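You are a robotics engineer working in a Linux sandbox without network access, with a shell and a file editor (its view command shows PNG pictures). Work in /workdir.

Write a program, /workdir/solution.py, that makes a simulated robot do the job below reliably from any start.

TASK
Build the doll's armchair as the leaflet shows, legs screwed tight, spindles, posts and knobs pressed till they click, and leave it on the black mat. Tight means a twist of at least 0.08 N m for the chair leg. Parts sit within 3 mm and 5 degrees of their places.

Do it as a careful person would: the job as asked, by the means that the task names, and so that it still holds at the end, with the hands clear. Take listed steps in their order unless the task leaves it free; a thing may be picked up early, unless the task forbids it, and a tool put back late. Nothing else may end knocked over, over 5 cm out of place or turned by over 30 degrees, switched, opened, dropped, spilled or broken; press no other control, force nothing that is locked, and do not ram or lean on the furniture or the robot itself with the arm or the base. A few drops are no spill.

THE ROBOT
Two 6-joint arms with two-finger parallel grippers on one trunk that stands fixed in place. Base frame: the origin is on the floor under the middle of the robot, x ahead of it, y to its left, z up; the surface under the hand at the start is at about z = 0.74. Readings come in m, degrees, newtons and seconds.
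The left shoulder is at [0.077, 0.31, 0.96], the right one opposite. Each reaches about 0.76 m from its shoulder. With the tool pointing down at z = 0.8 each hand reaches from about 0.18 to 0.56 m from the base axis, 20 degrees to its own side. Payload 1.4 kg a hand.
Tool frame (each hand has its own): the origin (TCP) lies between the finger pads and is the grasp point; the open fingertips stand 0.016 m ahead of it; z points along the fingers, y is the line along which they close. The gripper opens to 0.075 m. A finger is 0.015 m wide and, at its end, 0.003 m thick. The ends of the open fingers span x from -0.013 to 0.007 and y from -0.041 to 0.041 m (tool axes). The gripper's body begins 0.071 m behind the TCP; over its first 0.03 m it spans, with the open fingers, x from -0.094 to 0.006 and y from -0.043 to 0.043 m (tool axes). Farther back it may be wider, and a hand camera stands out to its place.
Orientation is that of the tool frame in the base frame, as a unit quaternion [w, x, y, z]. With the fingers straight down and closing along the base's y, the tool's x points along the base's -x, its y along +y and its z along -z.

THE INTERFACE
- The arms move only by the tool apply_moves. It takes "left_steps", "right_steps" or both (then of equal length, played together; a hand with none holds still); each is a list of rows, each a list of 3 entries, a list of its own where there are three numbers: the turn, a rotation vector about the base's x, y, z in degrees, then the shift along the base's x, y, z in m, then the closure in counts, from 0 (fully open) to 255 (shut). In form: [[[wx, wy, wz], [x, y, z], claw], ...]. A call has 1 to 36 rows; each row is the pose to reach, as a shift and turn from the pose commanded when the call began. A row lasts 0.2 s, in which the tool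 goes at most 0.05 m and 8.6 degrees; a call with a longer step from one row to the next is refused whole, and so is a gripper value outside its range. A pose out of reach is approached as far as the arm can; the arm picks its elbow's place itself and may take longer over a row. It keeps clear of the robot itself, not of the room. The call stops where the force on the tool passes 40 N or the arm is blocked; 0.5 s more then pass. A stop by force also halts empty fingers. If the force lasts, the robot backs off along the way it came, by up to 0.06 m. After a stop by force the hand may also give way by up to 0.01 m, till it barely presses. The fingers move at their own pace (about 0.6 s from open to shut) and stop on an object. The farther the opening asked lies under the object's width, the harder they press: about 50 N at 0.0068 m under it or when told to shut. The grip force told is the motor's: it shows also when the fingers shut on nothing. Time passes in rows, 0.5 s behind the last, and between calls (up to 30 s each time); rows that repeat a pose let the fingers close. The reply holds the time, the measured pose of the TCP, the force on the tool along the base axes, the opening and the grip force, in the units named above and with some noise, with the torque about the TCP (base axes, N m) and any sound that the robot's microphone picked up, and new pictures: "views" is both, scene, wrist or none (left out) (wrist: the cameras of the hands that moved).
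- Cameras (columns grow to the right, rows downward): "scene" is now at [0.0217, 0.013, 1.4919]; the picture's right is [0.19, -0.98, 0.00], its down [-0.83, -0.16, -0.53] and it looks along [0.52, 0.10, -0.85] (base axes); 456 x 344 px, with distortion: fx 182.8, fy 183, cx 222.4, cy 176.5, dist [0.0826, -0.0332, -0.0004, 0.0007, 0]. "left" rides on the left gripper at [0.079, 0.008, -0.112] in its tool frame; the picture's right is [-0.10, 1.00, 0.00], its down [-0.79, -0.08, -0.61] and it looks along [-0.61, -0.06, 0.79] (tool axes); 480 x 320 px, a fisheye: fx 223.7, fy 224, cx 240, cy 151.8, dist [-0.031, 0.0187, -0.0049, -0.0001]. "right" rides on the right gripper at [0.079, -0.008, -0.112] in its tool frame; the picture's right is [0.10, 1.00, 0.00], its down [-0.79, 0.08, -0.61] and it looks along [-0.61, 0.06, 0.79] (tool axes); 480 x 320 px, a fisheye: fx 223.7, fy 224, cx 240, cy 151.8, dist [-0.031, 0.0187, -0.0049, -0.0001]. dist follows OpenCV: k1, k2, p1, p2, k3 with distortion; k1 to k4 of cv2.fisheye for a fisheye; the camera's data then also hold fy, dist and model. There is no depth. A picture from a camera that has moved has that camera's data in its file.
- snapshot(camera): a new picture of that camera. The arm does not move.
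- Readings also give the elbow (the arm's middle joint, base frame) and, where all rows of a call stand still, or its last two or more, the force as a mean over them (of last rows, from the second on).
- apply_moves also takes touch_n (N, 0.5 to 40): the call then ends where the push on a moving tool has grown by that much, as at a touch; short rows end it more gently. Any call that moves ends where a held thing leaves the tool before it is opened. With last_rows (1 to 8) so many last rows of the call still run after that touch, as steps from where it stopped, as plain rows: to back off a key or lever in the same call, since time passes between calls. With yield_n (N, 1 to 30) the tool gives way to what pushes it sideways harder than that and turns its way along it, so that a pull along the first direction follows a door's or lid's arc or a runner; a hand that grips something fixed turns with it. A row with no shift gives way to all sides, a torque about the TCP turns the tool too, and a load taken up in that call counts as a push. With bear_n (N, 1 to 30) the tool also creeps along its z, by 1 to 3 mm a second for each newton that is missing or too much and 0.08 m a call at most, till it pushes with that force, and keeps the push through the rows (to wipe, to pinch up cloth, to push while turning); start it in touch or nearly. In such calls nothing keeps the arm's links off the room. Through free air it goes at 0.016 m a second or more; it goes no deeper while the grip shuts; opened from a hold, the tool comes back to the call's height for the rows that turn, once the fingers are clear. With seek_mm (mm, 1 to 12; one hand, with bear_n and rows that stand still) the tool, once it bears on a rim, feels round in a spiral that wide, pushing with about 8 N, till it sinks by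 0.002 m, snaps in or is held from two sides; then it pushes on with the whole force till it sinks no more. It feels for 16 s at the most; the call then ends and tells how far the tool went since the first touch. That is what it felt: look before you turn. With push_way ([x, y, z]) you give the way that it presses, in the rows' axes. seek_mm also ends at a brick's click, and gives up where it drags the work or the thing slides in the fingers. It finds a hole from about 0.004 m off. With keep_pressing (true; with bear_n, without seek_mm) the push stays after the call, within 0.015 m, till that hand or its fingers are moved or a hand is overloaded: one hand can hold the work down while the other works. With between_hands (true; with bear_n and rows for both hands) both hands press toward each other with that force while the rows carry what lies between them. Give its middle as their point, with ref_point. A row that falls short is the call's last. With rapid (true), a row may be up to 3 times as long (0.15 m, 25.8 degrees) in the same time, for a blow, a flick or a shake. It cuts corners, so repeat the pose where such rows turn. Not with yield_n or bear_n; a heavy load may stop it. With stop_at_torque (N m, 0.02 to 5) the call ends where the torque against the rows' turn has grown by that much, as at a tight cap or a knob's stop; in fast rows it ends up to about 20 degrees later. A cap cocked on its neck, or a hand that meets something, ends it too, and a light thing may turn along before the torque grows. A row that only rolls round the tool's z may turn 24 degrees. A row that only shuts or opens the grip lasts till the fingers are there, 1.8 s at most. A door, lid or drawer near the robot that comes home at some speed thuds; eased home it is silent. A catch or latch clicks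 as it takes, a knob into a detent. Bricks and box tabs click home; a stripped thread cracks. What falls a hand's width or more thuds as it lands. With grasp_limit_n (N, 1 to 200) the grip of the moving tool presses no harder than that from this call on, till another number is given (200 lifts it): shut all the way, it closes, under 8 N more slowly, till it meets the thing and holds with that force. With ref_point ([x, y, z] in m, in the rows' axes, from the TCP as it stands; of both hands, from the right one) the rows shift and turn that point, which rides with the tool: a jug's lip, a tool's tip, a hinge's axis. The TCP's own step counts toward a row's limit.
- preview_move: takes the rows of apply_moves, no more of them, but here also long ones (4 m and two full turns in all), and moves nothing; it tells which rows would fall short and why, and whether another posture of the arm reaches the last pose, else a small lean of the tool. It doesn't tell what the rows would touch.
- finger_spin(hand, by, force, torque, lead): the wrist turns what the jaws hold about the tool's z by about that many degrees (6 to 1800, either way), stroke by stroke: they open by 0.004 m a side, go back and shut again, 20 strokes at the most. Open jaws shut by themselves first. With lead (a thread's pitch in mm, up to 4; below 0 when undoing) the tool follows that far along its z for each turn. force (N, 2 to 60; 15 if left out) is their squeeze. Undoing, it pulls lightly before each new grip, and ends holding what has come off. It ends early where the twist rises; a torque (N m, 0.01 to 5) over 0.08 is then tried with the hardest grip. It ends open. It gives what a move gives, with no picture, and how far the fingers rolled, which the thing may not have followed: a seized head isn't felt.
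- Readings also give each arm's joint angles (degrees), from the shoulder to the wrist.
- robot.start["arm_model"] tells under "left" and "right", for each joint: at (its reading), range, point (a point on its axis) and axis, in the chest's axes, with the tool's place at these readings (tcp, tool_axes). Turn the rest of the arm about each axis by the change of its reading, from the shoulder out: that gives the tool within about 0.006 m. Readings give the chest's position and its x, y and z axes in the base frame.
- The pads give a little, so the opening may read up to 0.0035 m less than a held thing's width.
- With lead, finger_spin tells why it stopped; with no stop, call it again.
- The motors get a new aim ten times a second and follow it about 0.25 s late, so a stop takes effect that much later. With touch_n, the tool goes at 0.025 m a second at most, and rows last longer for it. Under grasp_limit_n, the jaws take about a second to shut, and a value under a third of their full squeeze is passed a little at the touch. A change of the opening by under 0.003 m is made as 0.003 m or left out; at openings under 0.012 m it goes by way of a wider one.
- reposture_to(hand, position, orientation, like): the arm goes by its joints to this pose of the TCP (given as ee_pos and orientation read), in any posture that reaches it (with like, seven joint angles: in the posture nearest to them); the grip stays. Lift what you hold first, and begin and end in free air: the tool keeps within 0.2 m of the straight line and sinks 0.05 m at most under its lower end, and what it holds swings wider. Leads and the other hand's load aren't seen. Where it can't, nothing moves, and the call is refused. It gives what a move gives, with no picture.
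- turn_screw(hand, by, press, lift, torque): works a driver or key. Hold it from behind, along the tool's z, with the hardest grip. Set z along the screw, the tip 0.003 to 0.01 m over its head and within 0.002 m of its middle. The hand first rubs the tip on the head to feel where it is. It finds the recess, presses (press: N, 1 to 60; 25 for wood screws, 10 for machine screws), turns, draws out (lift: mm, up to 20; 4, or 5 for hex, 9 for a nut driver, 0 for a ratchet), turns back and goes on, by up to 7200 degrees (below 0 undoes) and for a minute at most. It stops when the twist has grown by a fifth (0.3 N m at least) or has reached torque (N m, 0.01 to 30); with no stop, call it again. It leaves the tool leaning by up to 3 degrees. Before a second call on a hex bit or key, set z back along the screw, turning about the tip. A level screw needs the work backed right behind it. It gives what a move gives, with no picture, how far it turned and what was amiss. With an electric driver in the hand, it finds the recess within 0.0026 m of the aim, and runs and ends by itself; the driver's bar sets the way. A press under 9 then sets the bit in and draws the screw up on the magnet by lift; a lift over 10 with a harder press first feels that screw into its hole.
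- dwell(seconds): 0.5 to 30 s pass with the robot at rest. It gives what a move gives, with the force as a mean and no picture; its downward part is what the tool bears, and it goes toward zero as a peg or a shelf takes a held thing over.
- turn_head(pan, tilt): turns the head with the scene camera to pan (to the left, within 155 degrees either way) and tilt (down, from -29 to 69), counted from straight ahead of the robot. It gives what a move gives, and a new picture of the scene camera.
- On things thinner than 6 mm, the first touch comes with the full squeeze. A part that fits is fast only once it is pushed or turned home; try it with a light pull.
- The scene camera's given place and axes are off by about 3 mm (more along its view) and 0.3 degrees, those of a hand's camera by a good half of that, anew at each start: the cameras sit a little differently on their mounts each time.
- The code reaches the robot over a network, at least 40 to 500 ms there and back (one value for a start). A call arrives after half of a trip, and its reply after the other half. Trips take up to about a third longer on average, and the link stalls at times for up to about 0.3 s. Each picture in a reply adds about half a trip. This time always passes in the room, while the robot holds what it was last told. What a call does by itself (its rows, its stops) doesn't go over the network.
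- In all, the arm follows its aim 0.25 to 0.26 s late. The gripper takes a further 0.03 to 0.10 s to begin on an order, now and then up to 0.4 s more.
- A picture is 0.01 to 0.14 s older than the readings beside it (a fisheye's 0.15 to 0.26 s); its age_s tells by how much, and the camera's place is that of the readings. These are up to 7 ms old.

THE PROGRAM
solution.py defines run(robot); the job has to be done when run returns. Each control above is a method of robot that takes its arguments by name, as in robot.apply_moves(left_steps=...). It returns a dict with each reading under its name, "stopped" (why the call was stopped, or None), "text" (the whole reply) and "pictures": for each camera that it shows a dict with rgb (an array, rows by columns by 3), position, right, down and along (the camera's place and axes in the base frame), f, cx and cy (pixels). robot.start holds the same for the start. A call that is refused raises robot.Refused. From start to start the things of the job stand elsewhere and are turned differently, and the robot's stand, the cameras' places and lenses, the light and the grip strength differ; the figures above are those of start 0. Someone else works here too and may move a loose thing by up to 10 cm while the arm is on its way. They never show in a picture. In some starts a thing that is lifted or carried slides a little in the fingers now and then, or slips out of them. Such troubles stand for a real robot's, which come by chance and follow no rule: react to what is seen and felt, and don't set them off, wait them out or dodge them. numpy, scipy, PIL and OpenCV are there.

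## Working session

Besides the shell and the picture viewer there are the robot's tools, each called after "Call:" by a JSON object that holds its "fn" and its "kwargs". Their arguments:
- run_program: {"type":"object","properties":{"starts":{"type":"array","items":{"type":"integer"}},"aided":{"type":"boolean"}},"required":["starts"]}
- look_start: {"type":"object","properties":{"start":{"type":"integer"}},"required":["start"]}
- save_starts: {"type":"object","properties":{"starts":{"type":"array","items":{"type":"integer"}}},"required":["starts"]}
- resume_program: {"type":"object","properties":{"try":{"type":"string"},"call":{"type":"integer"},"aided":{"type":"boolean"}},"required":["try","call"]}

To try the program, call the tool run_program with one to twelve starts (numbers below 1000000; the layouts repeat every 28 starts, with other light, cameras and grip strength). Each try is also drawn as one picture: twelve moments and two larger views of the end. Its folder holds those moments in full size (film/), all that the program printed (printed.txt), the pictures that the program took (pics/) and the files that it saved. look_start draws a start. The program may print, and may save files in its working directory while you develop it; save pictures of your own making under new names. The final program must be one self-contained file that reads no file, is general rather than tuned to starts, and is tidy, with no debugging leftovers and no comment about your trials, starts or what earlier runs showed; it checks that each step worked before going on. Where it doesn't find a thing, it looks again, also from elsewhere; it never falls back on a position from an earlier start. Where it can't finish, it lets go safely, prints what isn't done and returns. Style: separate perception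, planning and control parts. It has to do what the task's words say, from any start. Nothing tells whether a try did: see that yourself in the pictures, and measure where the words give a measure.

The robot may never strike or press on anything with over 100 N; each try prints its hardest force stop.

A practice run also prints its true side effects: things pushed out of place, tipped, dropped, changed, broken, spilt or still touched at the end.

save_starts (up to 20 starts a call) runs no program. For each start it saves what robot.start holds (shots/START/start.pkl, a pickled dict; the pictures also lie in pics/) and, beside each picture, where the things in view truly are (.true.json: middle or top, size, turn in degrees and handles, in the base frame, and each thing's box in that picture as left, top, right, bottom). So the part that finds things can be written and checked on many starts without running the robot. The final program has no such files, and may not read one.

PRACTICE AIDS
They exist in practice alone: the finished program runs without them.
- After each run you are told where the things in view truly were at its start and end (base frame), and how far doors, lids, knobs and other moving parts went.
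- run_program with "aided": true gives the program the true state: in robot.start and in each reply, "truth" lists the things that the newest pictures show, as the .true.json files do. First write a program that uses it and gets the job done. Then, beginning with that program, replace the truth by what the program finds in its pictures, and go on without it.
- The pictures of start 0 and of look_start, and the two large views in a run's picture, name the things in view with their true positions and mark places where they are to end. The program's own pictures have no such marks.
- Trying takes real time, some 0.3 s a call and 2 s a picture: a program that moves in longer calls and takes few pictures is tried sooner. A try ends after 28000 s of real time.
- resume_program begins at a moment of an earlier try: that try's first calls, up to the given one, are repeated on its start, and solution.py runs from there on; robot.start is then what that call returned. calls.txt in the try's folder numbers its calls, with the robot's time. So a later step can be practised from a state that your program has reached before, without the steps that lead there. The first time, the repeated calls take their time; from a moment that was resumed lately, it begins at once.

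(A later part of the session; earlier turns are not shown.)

View /workdir/view/a.png

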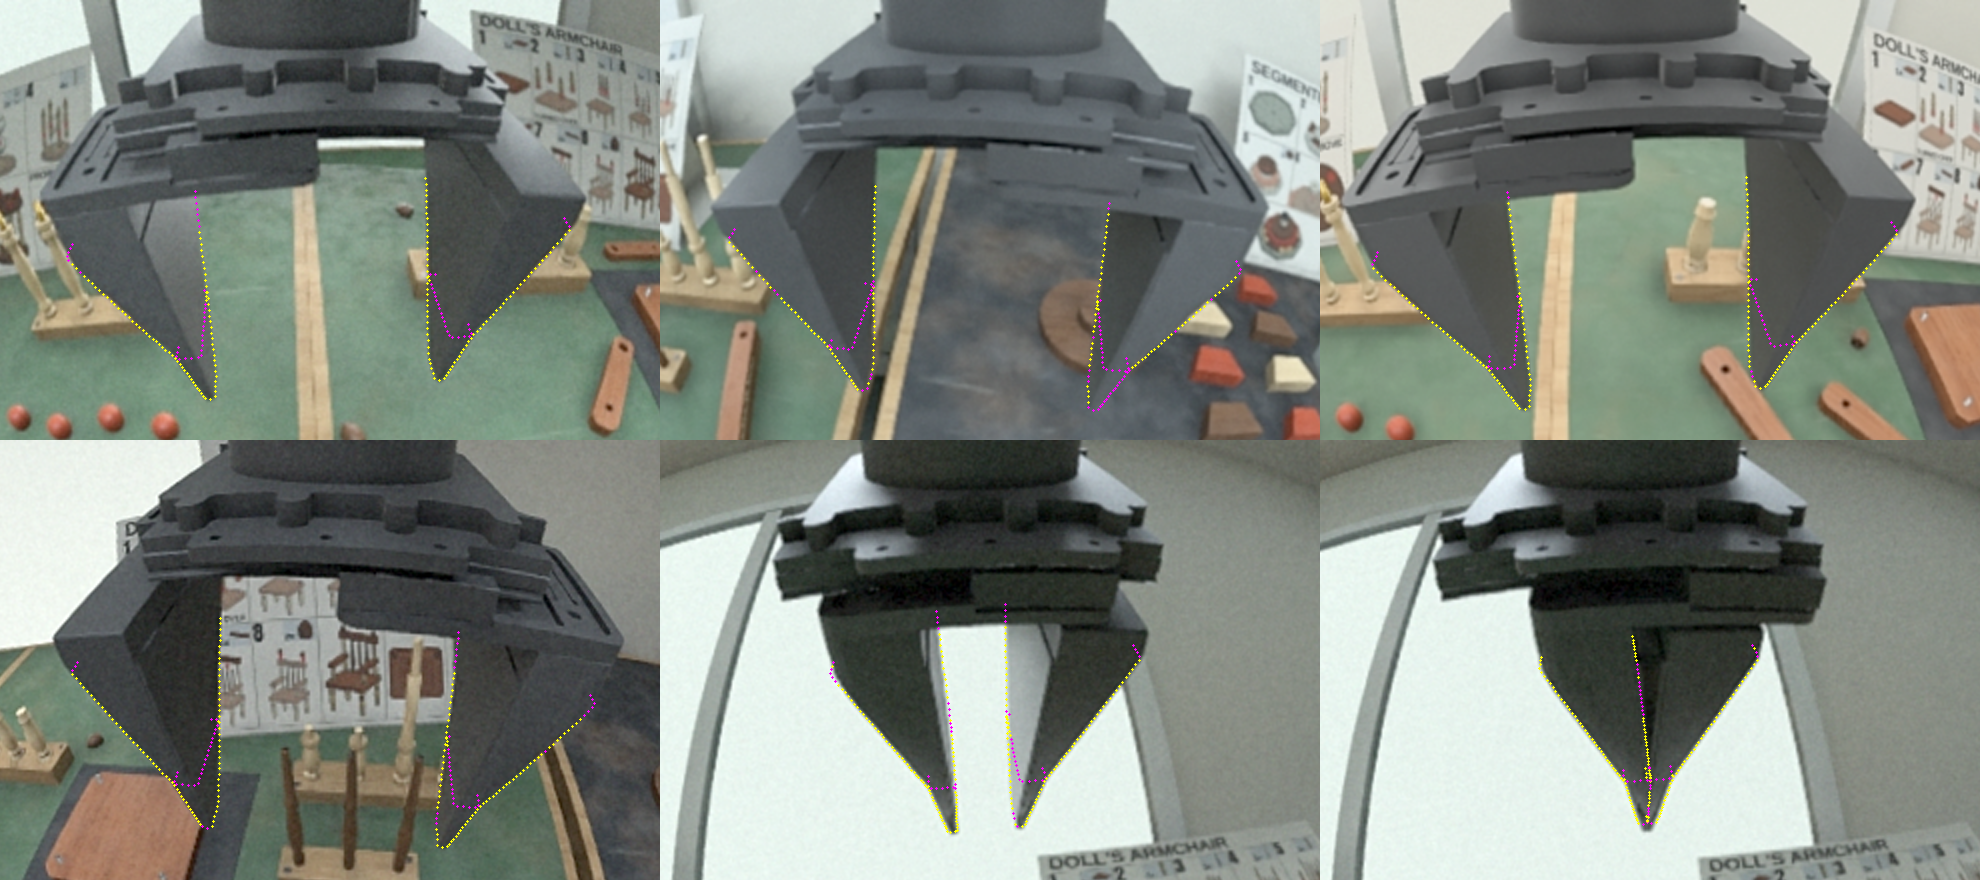

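```bash
cd /workdir && ls -la . src tools view runs && cat src/a_geometry.py
```

```text
.:
total 88
drwxr-xr-x  9 agent agent  4096 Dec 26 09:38 .
drwxr-xr-x 22 root  root   4096 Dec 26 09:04 ..
-rw-r--r--  1 agent agent  2537 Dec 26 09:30 exp.py
-rw-r--r--  1 agent agent  1729 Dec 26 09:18 exp1.py
drwxr-xr-x  2 agent agent  4096 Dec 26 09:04 pics
drwxr-xr-x  5 agent agent  4096 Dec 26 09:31 runs
drwxr-xr-x 30 agent agent  4096 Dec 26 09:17 shots
-rw-r--r--  1 agent agent 17564 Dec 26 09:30 solution.py
drwxr-xr-x  2 agent agent  4096 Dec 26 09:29 src
drwxr-xr-x  3 agent agent  4096 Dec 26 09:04 start0
-rw-r--r--  1 agent agent  1865 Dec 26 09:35 t1.py
-rw-r--r--  1 agent agent   620 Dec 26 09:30 t2.py
-rw-r--r--  1 agent agent  1371 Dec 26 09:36 t3.py
-rw-r--r--  1 agent agent  2025 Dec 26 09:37 t4.py
-rw-r--r--  1 agent agent  4319 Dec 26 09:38 t5.py
drwxr-xr-x  2 agent agent  4096 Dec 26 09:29 tools
drwxr-xr-x  2 agent agent  4096 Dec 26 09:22 view

runs:
total 20
drwxr-xr-x 5 agent agent 4096 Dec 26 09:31 .
drwxr-xr-x 9 agent agent 4096 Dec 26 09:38 ..
drwxr-xr-x 3 agent agent 4096 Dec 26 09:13 002_start1
drwxr-xr-x 4 agent agent 4096 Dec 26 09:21 004_start0
drwxr-xr-x 4 agent agent 4096 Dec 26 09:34 005_start0

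src:
total 36
drwxr-xr-x 2 agent agent  4096 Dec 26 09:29 .
drwxr-xr-x 9 agent agent  4096 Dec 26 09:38 ..
-rw-r--r-- 1 agent agent 10223 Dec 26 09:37 a_geometry.py
-rw-r--r-- 1 agent agent 11587 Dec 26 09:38 c_vision.py
-rw-r--r-- 1 agent agent  3348 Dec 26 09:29 d_kinematics.py

tools:
total 40
drwxr-xr-x 2 agent agent 4096 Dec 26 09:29 .
drwxr-xr-x 9 agent agent 4096 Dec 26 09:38 ..
-rw-r--r-- 1 agent agent 2006 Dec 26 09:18 base.py
-rw-r--r-- 1 agent agent 1216 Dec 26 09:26 crop.py
-rw-r--r-- 1 agent agent 1949 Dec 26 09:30 ctl.py
-rw-r--r-- 1 agent agent  838 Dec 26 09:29 draw.py
-rw-r--r-- 1 agent agent 1123 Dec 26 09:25 kin0.py
-rw-r--r-- 1 agent agent  679 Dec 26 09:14 lay.py
-rw-r--r-- 1 agent agent 3592 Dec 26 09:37 lib.py
-rw-r--r-- 1 agent agent  803 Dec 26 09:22 mont.py

view:
total 12300
drwxr-xr-x 2 agent agent    4096 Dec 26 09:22 .
drwxr-xr-x 9 agent agent    4096 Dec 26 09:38 ..
-rw-r--r-- 1 agent agent 2249796 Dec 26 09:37 a.png
-rw-r--r-- 1 agent agent 3819840 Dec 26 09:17 all0.png
-rw-r--r-- 1 agent agent 2845864 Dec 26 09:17 all1.png
-rw-r--r-- 1 agent agent 1335352 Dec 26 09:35 b.png
-rw-r--r-- 1 agent agent 1138909 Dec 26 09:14 s0.png
-rw-r--r-- 1 agent agent 1179939 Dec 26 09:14 s1.png
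import itertools
import math

import cv2
import numpy as np
from scipy.ndimage import gaussian_filter1d, maximum_filter1d
from scipy.spatial import ConvexHull
from scipy.spatial.transform import Rotation


# ======================================================================================
# Geometry: poses are 4 x 4 matrices, lengths are metres, angles are degrees.
# ======================================================================================

def vec(*values):
    return np.array(values[0] if len(values) == 1 else values, float)


def unit(v):
    return v / (np.linalg.norm(v, axis=-1, keepdims=True) + 1e-12)


def length(v):
    return float(np.linalg.norm(v))


def wrap(angle, period=360.0):
    return (angle + period / 2) % period - period / 2


def pose(position=(0, 0, 0), rotation=None):
    out = np.eye(4)
    out[:3, 3] = position
    if rotation is not None:
        out[:3, :3] = rotation
    return out


def shift(x=0.0, y=0.0, z=0.0):
    return pose((x, y, z))


def rotation_of(rotvec):
    return cv2.Rodrigues(np.radians(vec(rotvec)))[0]


def rotvec_of(rotation):
    return np.degrees(Rotation.from_matrix(rotation).as_rotvec())


def turn(x=0.0, y=0.0, z=0.0):
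    return pose(rotation=rotation_of((x, y, z)))


def turn_about(point, rotvec):
    return pose(point) @ turn(*rotvec) @ pose(-vec(point))


def inverse(T):
    return pose(-T[:3, :3].T @ T[:3, 3], T[:3, :3].T)


def carry(T, points):
    return np.asarray(points, float) @ T[:3, :3].T + T[:3, 3]


def origin(T):
    return T[:3, 3].copy()


def heading(direction):
    return math.degrees(math.atan2(direction[1], direction[0]))


def angle_between(a, b):
    return math.degrees(math.acos(np.clip(unit(a) @ unit(b), -1, 1)))


def swing(a, b):
    """The shortest rotation vector that turns direction a into direction b."""
    return unit(np.cross(a, b)) * angle_between(a, b)


def blend(A, B, share):
    rotvec = rotvec_of(B[:3, :3] @ A[:3, :3].T)
    return pose(origin(A) + share * (origin(B) - origin(A)), rotation_of(share * rotvec) @ A[:3, :3])


def gap(A, B):
    """Distance and angle between two poses."""
    return length(origin(A) - origin(B)), length(rotvec_of(B[:3, :3] @ A[:3, :3].T))


def twist_of(T):
    return np.r_[np.radians(rotvec_of(T[:3, :3])), T[:3, 3]]


def pose_of(twist):
    return pose(twist[3:], rotation_of(np.degrees(twist[:3])))


def spread(tilt=0.0, yaw=0.0, xy=0.0, z=0.0):
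    """Square root of a pose covariance, in the pose's own axes."""
    return np.diag(np.r_[np.radians([tilt, tilt, yaw]), xy, xy, z])


class Frame:
    """An uncertain pose, given relative to a parent frame or to the robot's base."""

    def __init__(self, local, doubt=None, parent=None):
        self.local, self.doubt, self.parent = local, doubt, parent

    @property
    def T(self):
        return self.local if self.parent is None else self.parent.T @ self.local

    @property
    def position(self):
        return origin(self.T)

    def lineage(self):
        return [self] + (self.parent.lineage() if self.parent else [])

    def attach(self, parent):
        T = self.T
        self.parent, self.local = parent, T if parent is None else inverse(parent.T) @ T


class Solid:
    """A convex solid, given by its corners."""

    def __init__(self, corners, material=None):
        self.corners, self.material = vec(corners), material
        self.hull = ConvexHull(self.corners)
        self.planes = np.unique(self.hull.equations.round(7), axis=0)
        self.centre = (self.corners.min(0) + self.corners.max(0)) / 2
        self.radius = np.linalg.norm(self.corners - self.centre, axis=1).max()

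    def range_along(self, eye, rays):
        """Distance from the eye at which each ray enters the solid; infinite if it misses."""
        height = self.planes[:, :3] @ eye + self.planes[:, 3]
        rate = rays @ self.planes[:, :3].T
        crossing = -height / np.where(np.abs(rate) < 1e-9, 1e-9, rate)
        enter = np.where(rate < 0, crossing, 0).max(1)
        leave = np.where(rate >= 0, crossing, np.inf).min(1)
        return np.where(enter < leave, enter, np.inf)

    def clearance(self, points):
        return (points @ self.planes[:, :3].T + self.planes[:, 3]).max(-1)

    def outline(self, eye, pitch):
        """Points along the edges that the eye sees, about pitch radians apart, and the edges' directions."""
        seen = self.hull.equations @ np.r_[eye, 1] > 0
        rim = zip(*np.nonzero(seen[:, None] & ~seen[self.hull.neighbors]))
        return [line_samples(*self.corners[np.delete(self.hull.simplices[face], k)], eye, pitch) for face, k in rim]


def line_samples(a, b, eye, pitch):
    count = int(length(b - a) / (pitch * min(length(a - eye), length((a + b) / 2 - eye), length(b - eye))) + 0.5)
    points = a + np.outer((np.arange(count) + 0.5) / max(count, 1), b - a)
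    return points, np.tile(unit(b - a), (count, 1))


def ring_samples(centre, radius, eye, pitch):
    count = int(np.clip(2 * np.pi * radius / (0.6 * pitch * length(centre - eye)), 6, 24))
    around = np.arange(count) * 2 * np.pi / count
    outward = np.c_[np.cos(around), np.sin(around), np.zeros(count)]
    return centre + radius * outward, np.cross([0, 0, 1], outward)


def mirrored(points):
    """Points together with their images across the plane y = 0."""
    return [(p[0], side * p[1], *p[2:]) for p in points for side in (1, -1)]


def oblong(x, y):
    return mirrored([(x / 2, y / 2), (-x / 2, y / 2)])


class Board(Solid):
    """A flat convex board, in millimetres. Holes are (x, y, radius, faces), faces being +1 and/or -1."""

    def __init__(self, plan, bottom, top, material, holes=()):
        plan = vec(plan) / 1000
        plan = plan[ConvexHull(plan).vertices]
        self.thickness, self.holes = (top - bottom) / 1000, holes
        self.faces = {side: np.c_[plan, np.full(len(plan), z / 1000)] for side, z in ((1, top), (-1, bottom))}
        super().__init__(np.vstack(list(self.faces.values())), material)

    def outline(self, eye, pitch):
        top = self.faces[1]
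        walls = np.cross(np.roll(top, -1, 0) - top, [0, 0, 1])
        wall_seen = ((eye - top) * walls).sum(1) > 0
        edges = []
        for side, face in self.faces.items():
            face_seen = (eye[2] - face[0, 2]) * side > 0
            for i in range(len(face)):
                thin = self.thickness < 0.003 and (side > 0) == wall_seen[i]
                if (face_seen or wall_seen[i]) and not thin:
                    edges.append(line_samples(face[i], face[(i + 1) % len(face)], eye, pitch))
            for x, y, radius, sides in self.holes:
                if face_seen and side in sides:
                    edges.append(ring_samples(vec(x / 1000, y / 1000, face[0, 2]), radius / 1000, eye, pitch))
        for i in np.flatnonzero(wall_seen != np.roll(wall_seen, 1)):
            edges.append(line_samples(self.faces[-1][i], top[i], eye, pitch))
        return edges


class Turning:
    """A lathe-turned solid about a z axis; the profile lists (z, radius) in millimetres."""

    def __init__(self, profile, material, foot=(0, 0, 0)):
        self.z, self.r = vec(profile).T / 1000
        self.material, self.foot = material, vec(foot) / 1000
        self.centre = self.foot + (0, 0, (self.z[0] + self.z[-1]) / 2)
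        self.radius = math.hypot((self.z[-1] - self.z[0]) / 2, self.r.max())

    def radius_at(self, z):
        return np.interp(z, self.z, self.r, left=-1, right=-1)

    def range_along(self, eye, rays):
        eye = eye - self.foot
        level = (rays[:, :2] ** 2).sum(1) + 1e-12
        nearest = -(rays[:, :2] @ eye[:2]) / level
        climb = np.where(np.abs(rays[:, 2]) < 1e-9, 1e-9, rays[:, 2])
        ends = np.sort((self.z[[0, -1]] - eye[2]) / climb[:, None], axis=1)
        half = self.r.max() / np.sqrt(level)
        first, last = np.maximum(nearest - half, ends[:, 0]), np.minimum(nearest + half, ends[:, 1])
        ranges = first[:, None] + (last - first)[:, None] * np.linspace(0.01, 0.99, 11)
        points = eye + rays[:, None] * ranges[..., None]
        inside = np.hypot(points[..., 0], points[..., 1]) < self.radius_at(points[..., 2])
        return np.where(inside & (last > first)[:, None] & (ranges > 0), ranges, np.inf).min(1)

    def clearance(self, points):
        points = points - self.foot
        z = np.clip(points[..., 2], self.z[0], self.z[-1])
        radial = np.hypot(points[..., 0], points[..., 1]) - self.radius_at(z)
        beyond = np.abs(points[..., 2] - z)
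        return np.where(beyond > 0, np.hypot(np.maximum(radial, 0), beyond), radial)

    def outline(self, eye, pitch):
        eye = eye - self.foot
        step = 0.7 * pitch * length(eye + self.foot - self.centre)
        z = np.arange(self.z[0] + step / 2, self.z[-1], step)
        piece = np.searchsorted(self.z, z) - 1
        slope = (np.diff(self.r) / np.maximum(np.diff(self.z), 1e-9))[piece]
        radius = self.radius_at(z)
        cosine = (radius + slope * (eye[2] - z)) / (length(eye[:2]) + 1e-9)
        on = np.abs(cosine) < 0.95
        edges = []
        for side in (1, -1):
            around = math.atan2(eye[1], eye[0]) + side * np.arccos(cosine[on])
            outward = np.c_[np.cos(around), np.sin(around), np.zeros(on.sum())]
            edges.append((outward * radius[on, None] + np.outer(z[on], (0, 0, 1)),
                          unit(outward * slope[on, None] + (0, 0, 1))))
        for end, side in ((0, -1), (-1, 1)):
            points, tangents = ring_samples(vec(0, 0, self.z[end]), self.r[end], eye, pitch)
            face_seen = (eye[2] - self.z[end]) * side > 0
            on = (((eye - points)[:, :2] * points[:, :2]).sum(1) > 0) != face_seen
            edges.append((points[on], tangents[on]))
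        return [(points + self.foot, tangents) for points, tangents in edges]


class Thing(Frame):
    """A rigid thing made of solids."""

    def __init__(self, name, shapes, local, doubt=None, parent=None):
        super().__init__(local, doubt, parent)
        self.name, self.shapes = name, shapes

    def clearance(self, points):
        points = carry(inverse(self.T), points)
        return np.min([shape.clearance(points) for shape in self.shapes], axis=0)
```

```bash
cd /workdir && cat src/c_vision.py src/d_kinematics.py
```

```text
# ======================================================================================
# Perception: cameras, and fitting the outlines of known things to pictures.
# ======================================================================================

class View(Frame):
    """A picture and the pose of the camera that took it."""

    def __init__(self, picture, local=None, doubt=None, parent=None):
        super().__init__(self.reported(picture) if local is None else local, doubt, parent)
        self.focal = vec(picture["f"], picture.get("fy", picture["f"]))
        self.middle = vec(picture["cx"], picture["cy"])
        self.dist = vec(picture["dist"])
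        self.fisheye = picture["model"] == "fisheye"
        self.rgb = np.asarray(picture["rgb"], np.float32)
        self.size = vec(self.rgb.shape[1], self.rgb.shape[0])
        self.smooth = cv2.GaussianBlur(self.rgb, (0, 0), 0.6)

    @staticmethod
    def reported(picture):
        u, _, vt = np.linalg.svd(np.stack([picture[k] for k in ("right", "down", "along")], 1))
        return pose(picture["position"], u @ vt)

    def _bend(self, r):
        k = self.dist
        if self.fisheye:
            return 1 + r ** 2 * (k[0] + r ** 2 * (k[1] + r ** 2 * (k[2] + r ** 2 * k[3])))
        r = np.minimum(r, 1.7)
        return 1 + r ** 2 * (k[0] + r ** 2 * (k[1] + r ** 2 * k[4]))

    def _skew(self, m):
        if self.fisheye:
            return 0.0
        x, y, (p1, p2) = m[..., 0], m[..., 1], self.dist[2:4]
        return np.stack([2 * p1 * x * y + p2 * (3 * x * x + y * y), p1 * (x * x + 3 * y * y) + 2 * p2 * x * y], -1)

    def project(self, points):
        local = carry(inverse(self.T), points)
        off = np.hypot(local[..., 0], local[..., 1]) + 1e-12
        r = np.arctan2(off, local[..., 2])
        if not self.fisheye:
            r = np.tan(np.minimum(r, 1.3))
        m = local[..., :2] * (r / off)[..., None]
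        return (m * self._bend(r)[..., None] + self._skew(m)) * self.focal + self.middle + PIXEL_ORIGIN

    def rays(self, pixels):
        bent = (np.asarray(pixels, float) - self.middle - PIXEL_ORIGIN) / self.focal
        m = bent
        for _ in range(6):
            m = (bent - self._skew(m)) / self._bend(np.linalg.norm(m, axis=-1))[..., None]
        r = np.linalg.norm(m, axis=-1, keepdims=True) + 1e-12
        angle = r if self.fisheye else np.arctan(r)
        return np.concatenate([m / r * np.sin(angle), np.cos(angle)], -1) @ self.T[:3, :3].T

    def on_level(self, pixels, z):
        rays = self.rays(pixels)
        return self.position + rays * ((z - self.position[2]) / rays[..., 2:])

    def shows(self, pixels, margin=3):
        inside = ((pixels > margin) & (pixels < self.size - 1 - margin)).all(-1)
        if self.fisheye:
            inside &= np.linalg.norm(pixels - self.size / 2, axis=-1) < 0.49 * self.size[0] - margin
        return inside

    def colours(self, pixels):
        pixels = np.asarray(pixels, np.float32)
        grid = pixels.reshape(len(pixels), -1, 2)
        found = cv2.remap(self.smooth, grid, None, cv2.INTER_CUBIC, borderMode=cv2.BORDER_REPLICATE)
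        return found.reshape(pixels.shape[:-1] + (3,))


def tint(rgb):
    """Log colour ratios. Their differences do not depend on brightness or colour cast."""
    log = np.log(np.maximum(rgb, 0) + 6.0)
    return np.stack([log[..., 0] - log[..., 1], log[..., 1] - log[..., 2]], -1)


def cast(eye, rays, things):
    """For each ray, the range and the tint of the first thing that it meets."""
    ranges, tints = np.full(len(rays), np.inf), np.full((len(rays), 2), np.nan)
    for thing in things:
        back = inverse(thing.T)
        local_eye, local_rays = carry(back, eye), rays @ back[:3, :3].T
        for shape in thing.shapes:
            to_centre = shape.centre - local_eye
            near = np.flatnonzero(to_centre @ to_centre - np.maximum(local_rays @ to_centre, 0) ** 2 < shape.radius ** 2)
            if len(near):
                met = shape.range_along(local_eye, local_rays[near])
                first = met < ranges[near]
                ranges[near[first]] = met[first]
                tints[near[first]] = TINTS.get(shape.material, np.nan)
    return ranges, tints


class Outline:
    """Points on the outlines that some things should show in a view, and the edges found across them."""

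    STEP = 0.5

    def __init__(self, view, things, scene, pitch=4.0):
        self.view, self.things = view, things
        points, tangents, owners, creased = [np.zeros((0, 3))], [np.zeros((0, 3))], [np.zeros(0, int)], [np.zeros(0, bool)]
        for index, thing in enumerate(things):
            T = thing.T
            eye = carry(inverse(T), view.position)
            for shape in thing.shapes:
                for p, t in shape.outline(eye, pitch / view.focal[0]):
                    points.append(carry(T, p))
                    tangents.append(t @ T[:3, :3].T)
                    owners.append(np.full(len(p), index))
                    creased.append(np.full(len(p), isinstance(shape, Board)))
        on = view.shows(view.project(np.concatenate(points)))
        points, tangents, owners, creased = (np.concatenate(values)[on] for values in (points, tangents, owners, creased))
        pixels = view.project(points)
        along = unit(view.project(points + 1e-4 * tangents) - pixels)
        normals = along[:, ::-1] * (1, -1)
        depth = np.linalg.norm(points - view.position, axis=1)
        sides = [cast(view.position, view.rays(pixels + side * normals), scene) for side in (-2.0, 2.0)]
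        slack = 0.004 + 0.03 * depth
        near, far = np.minimum(sides[0][0], sides[1][0]), np.maximum(sides[0][0], sides[1][0])
        contrast = sides[1][1] - sides[0][1]
        seam = ~creased & (far < depth + slack) & (contrast == 0).all(1)
        on = (near > depth - 3 * slack) & (far > depth - slack) & ~seam
        self.points, self.owners, self.pixels = points[on], owners[on], pixels[on]
        self.along, self.normals = along[on], normals[on]
        self.contrast = contrast[on]

    def jacobian(self, frames):
        """How far each point moves across its edge, in pixels, for a twist of each frame."""
        moved = [self.view.project(self.points + 1e-5 * axis) - self.pixels for axis in np.eye(3)]
        gradient = np.stack([(m * self.normals).sum(1) for m in moved], 1) / 1e-5
        blocks = []
        for frame in frames:
            T = frame.T
            moves = vec([frame in thing.lineage() for thing in self.things])[self.owners] - (frame in self.view.lineage())
            block = np.c_[np.cross(self.points - origin(T), gradient) @ T[:3, :3], gradient @ T[:3, :3]]
            blocks.append(block * moves[:, None])
        return blocks

    def edges(self, reach):
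        """For offsets across each point: how well an edge there suits it, and that edge's exact offset."""
        offsets = np.arange(-reach - 2, reach + 2 + self.STEP, self.STEP)
        if not len(self.pixels):
            return np.zeros((0, len(offsets) - 8)), np.zeros((0, len(offsets) - 8))
        line = self.pixels[:, None] + offsets[:, None] * self.normals[:, None]
        strips = [self.view.colours(line + k * self.along[:, None]) for k in (-1.2, 0, 1.2)]
        profile = np.mean(strips, 0)
        brightness = (profile[:, 8:] + profile[:, :-8]).mean(-1) / 2
        slope = np.linalg.norm(profile[:, 2:] - profile[:, :-2], axis=-1)
        before, here, after = slope[:, 2:-4], slope[:, 3:-3], slope[:, 4:-2]
        peak = (here > before) & (here >= after)
        exact = offsets[4:-4] + self.STEP * np.where(peak, (after - before) / (2 * (2 * here - before - after) + 1e-6), 0)
        askew = np.linalg.norm(strips[2] - strips[0], axis=-1)[:, 4:-4] / 2.4
        strength = np.maximum(here - 0.7 * askew - 1.5, 0) / (2.5 + 0.04 * brightness)
        hue = tint(profile)
        misfit = np.linalg.norm(hue[:, 8:] - hue[:, :-8] - self.contrast[:, None], axis=-1)
        allowed = 0.1 + 0.4 * np.linalg.norm(self.contrast, axis=-1, keepdims=True)
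        suits = np.nan_to_num(0.1 + 0.9 * np.exp(-0.5 * (misfit / allowed) ** 2), nan=0.6)
        return peak * self.view.shows(line[:, 4:-4], 1) * suits * strength ** 2 / (1 + strength ** 2), exact

    def support(self, thing=None):
        """The share of a thing's outline that the picture bears out, and the number of points judged."""
        on = np.ones(len(self.points), bool) if thing is None else self.owners == self.things.index(thing)
        if not on.any():
            return 0.0, 0
        merit, exact = self.edges(2)
        return float(np.minimum(2 * merit * (np.abs(exact) < 1.0), 1).max(1)[on].mean()), int(on.sum())


def best_offsets(J, mean, merit, exact, reach, trials):
    """The unknowns x, with prior N(mean, I), for which the offsets J x meet the most edges."""
    rows = np.arange(len(J))
    starts = [np.zeros(len(mean))]
    width = 1.5
    if trials:
        width = max(1.5, reach / 7)
        field = gaussian_filter1d(maximum_filter1d(merit, int(2 * width) | 1, axis=1), 2 * width, axis=1)
        guesses = mean + np.random.default_rng(0).standard_normal((trials, len(mean))) * 1.2
        some = rows[::1 + len(rows) // 500]
        cells = np.clip((guesses @ J[some].T + reach) / Outline.STEP + 0.5, 0, field.shape[1] - 1).astype(int)
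        starts += list(guesses[np.argsort(-field[some, cells].sum(1))[:7]])
    order = np.argsort(-merit, axis=1)[:, :6]
    merit, exact = merit[rows[:, None], order], exact[rows[:, None], order]
    results = []
    for x in starts:
        for sigma in np.geomspace(width * 1.3, 0.55, 9 if trials else 5):
            weight = merit * np.exp(-0.5 * ((exact - (J @ x)[:, None]) / sigma) ** 2)
            score = np.log1p(weight.sum(1) / 0.15).sum()
            weight /= weight.sum(1, keepdims=True) + 0.15
            noise = max(EDGE_NOISE, sigma) ** 2
            information = J.T @ (J * weight.sum(1)[:, None]) / noise
            x = np.linalg.solve(information + np.eye(len(x)), J.T @ (weight * exact).sum(1) / noise + mean)
        results.append((0.3 * score - 0.5 * length(x - mean) ** 2, x, information))
    return max(results, key=lambda result: result[0])[1:]


def fit(frames, sightings, rounds=3):
    """Adjust uncertain frames so that outlines meet edges. A sighting is (view, things to match, things that hide)."""
    priors = [frame.local for frame in frames]
    roots = [frame.doubt for frame in frames]
    state = np.zeros(6 * len(frames))
    for attempt in range(rounds):
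        outlines = [Outline(*sighting) for sighting in sightings]
        J = np.vstack([np.hstack([block @ root for block, root in zip(outline.jacobian(frames), roots)])
                       for outline in outlines])
        if not len(J):
            return outlines
        wide = float(np.clip(3 * np.percentile(np.linalg.norm(J, axis=1), 80), 4, 30))
        reach = int(wide if attempt == 0 else 4 if attempt == rounds - 1 else max(4, wide / 3))
        merit, exact = map(np.vstack, zip(*[outline.edges(reach) for outline in outlines]))
        step, information = best_offsets(J, -state, merit, exact, reach, 1500 if attempt == 0 and reach > 4 else 0)
        state += step
        for i, frame in enumerate(frames):
            frame.local = priors[i] @ pose_of(roots[i] @ state[6 * i:6 * i + 6])
    covariance = np.linalg.inv(information + np.eye(len(state)))
    for i, frame in enumerate(frames):
        frame.doubt = roots[i] @ np.linalg.cholesky(covariance[6 * i:6 * i + 6, 6 * i:6 * i + 6])
    return [Outline(*sighting) for sighting in sightings]


# ======================================================================================
# The arms' kinematics. Joints: base yaw, shoulder, elbow, wrist pitch, wrist yaw, roll.
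# ======================================================================================

UPPER_ARM = 0.264
FOREARM = (0.245, 0.060)
WRIST_LINK = 0.074
WRIST_IN_TOOL = vec(-0.044, 0, -0.1663)
TOOL_AT_REST = np.array([[0.0, 0, 1], [0, 1, 0], [-1, 0, 0]])
JOINT_LIMITS = vec([(-148, 148), (-88, 118), (2, 175), (-88, 88), (-88, 88), (-118, 118)])


def tool_pose(position, bearing=0.0, lean=0.0, roll=0.0):
    """A tool pose that leans from straight down towards a bearing, and is then rolled about its own z."""
    return pose(position) @ turn(z=bearing) @ turn(y=180 - lean) @ turn(z=roll)


class Linkage:
    def __init__(self, side):
        self.sign = 1 if side == "left" else -1
        self.foot = vec(0.06, 0.3 * self.sign, 0.96)

    def joints_read(self, angles):
        a = angles
        return vec(-self.sign * a[0], a[1], a[3], a[4], self.sign * (a[5] - 90), -self.sign * a[6])

    def links(self, q):
        """The frames at the six joints, and at the tool."""
        steps = [pose(self.foot) @ turn(z=q[0]), shift(0.02) @ turn(y=q[1]), shift(z=UPPER_ARM) @ turn(y=q[2] - 90),
                 shift(FOREARM[0], 0, FOREARM[1]) @ turn(y=q[3]), shift(WRIST_LINK) @ turn(z=q[4]), turn(x=q[5]),
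                 pose(rotation=TOOL_AT_REST) @ pose(-WRIST_IN_TOOL)]
        return list(itertools.accumulate(steps, np.matmul))

    def tool(self, q):
        return self.links(q)[-1]

    def jacobian(self, q):
        """The tool's turn and shift, in base axes, for a radian of each joint."""
        links = self.links(q)
        axes = np.array([link[:3, k] for link, k in zip(links, (2, 1, 1, 1, 2, 0))])
        levers = origin(links[-1]) - np.array([origin(link) for link in links[:6]])
        return np.vstack([axes.T, np.cross(axes, levers).T])

    def joints(self, T):
        """The joint angles for a tool pose; None if the arm is too short. Limits are not checked."""
        wrist = carry(T, WRIST_IN_TOOL) - self.foot
        base = heading(wrist)
        hand = rotation_of((0, 0, -base)) @ T[:3, :3] @ TOOL_AT_REST.T
        pitch = math.atan2(-hand[2, 0], hand[0, 0])
        out = math.hypot(wrist[0], wrist[1]) - 0.02 - WRIST_LINK * math.cos(pitch)
        up = wrist[2] + WRIST_LINK * math.sin(pitch)
        forearm = math.hypot(*FOREARM)
        cosine = (out ** 2 + up ** 2 - UPPER_ARM ** 2 - forearm ** 2) / (2 * UPPER_ARM * forearm)
        if abs(cosine) > 1:
            return None
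        bend = math.acos(cosine)
        shoulder = math.atan2(out, up) - math.atan2(forearm * math.sin(bend), UPPER_ARM + forearm * math.cos(bend))
        elbow = bend + math.atan2(FOREARM[1], FOREARM[0])
        rest = np.degrees([shoulder, elbow, pitch - shoulder - elbow + math.pi / 2,
                           math.asin(np.clip(hand[1, 0], -1, 1)), math.atan2(-hand[1, 2], hand[1, 1])])
        return np.r_[base, rest]

    def leeway(self, T):
        """How many degrees the arm keeps from its limits, and from being stretched out, in this pose."""
        q = self.joints(T)
        if q is None:
            return -90.0
        return float(min((q - JOINT_LIMITS[:, 0]).min(), (JOINT_LIMITS[:, 1] - q).min(), (q[2] - 24) / 2))
```

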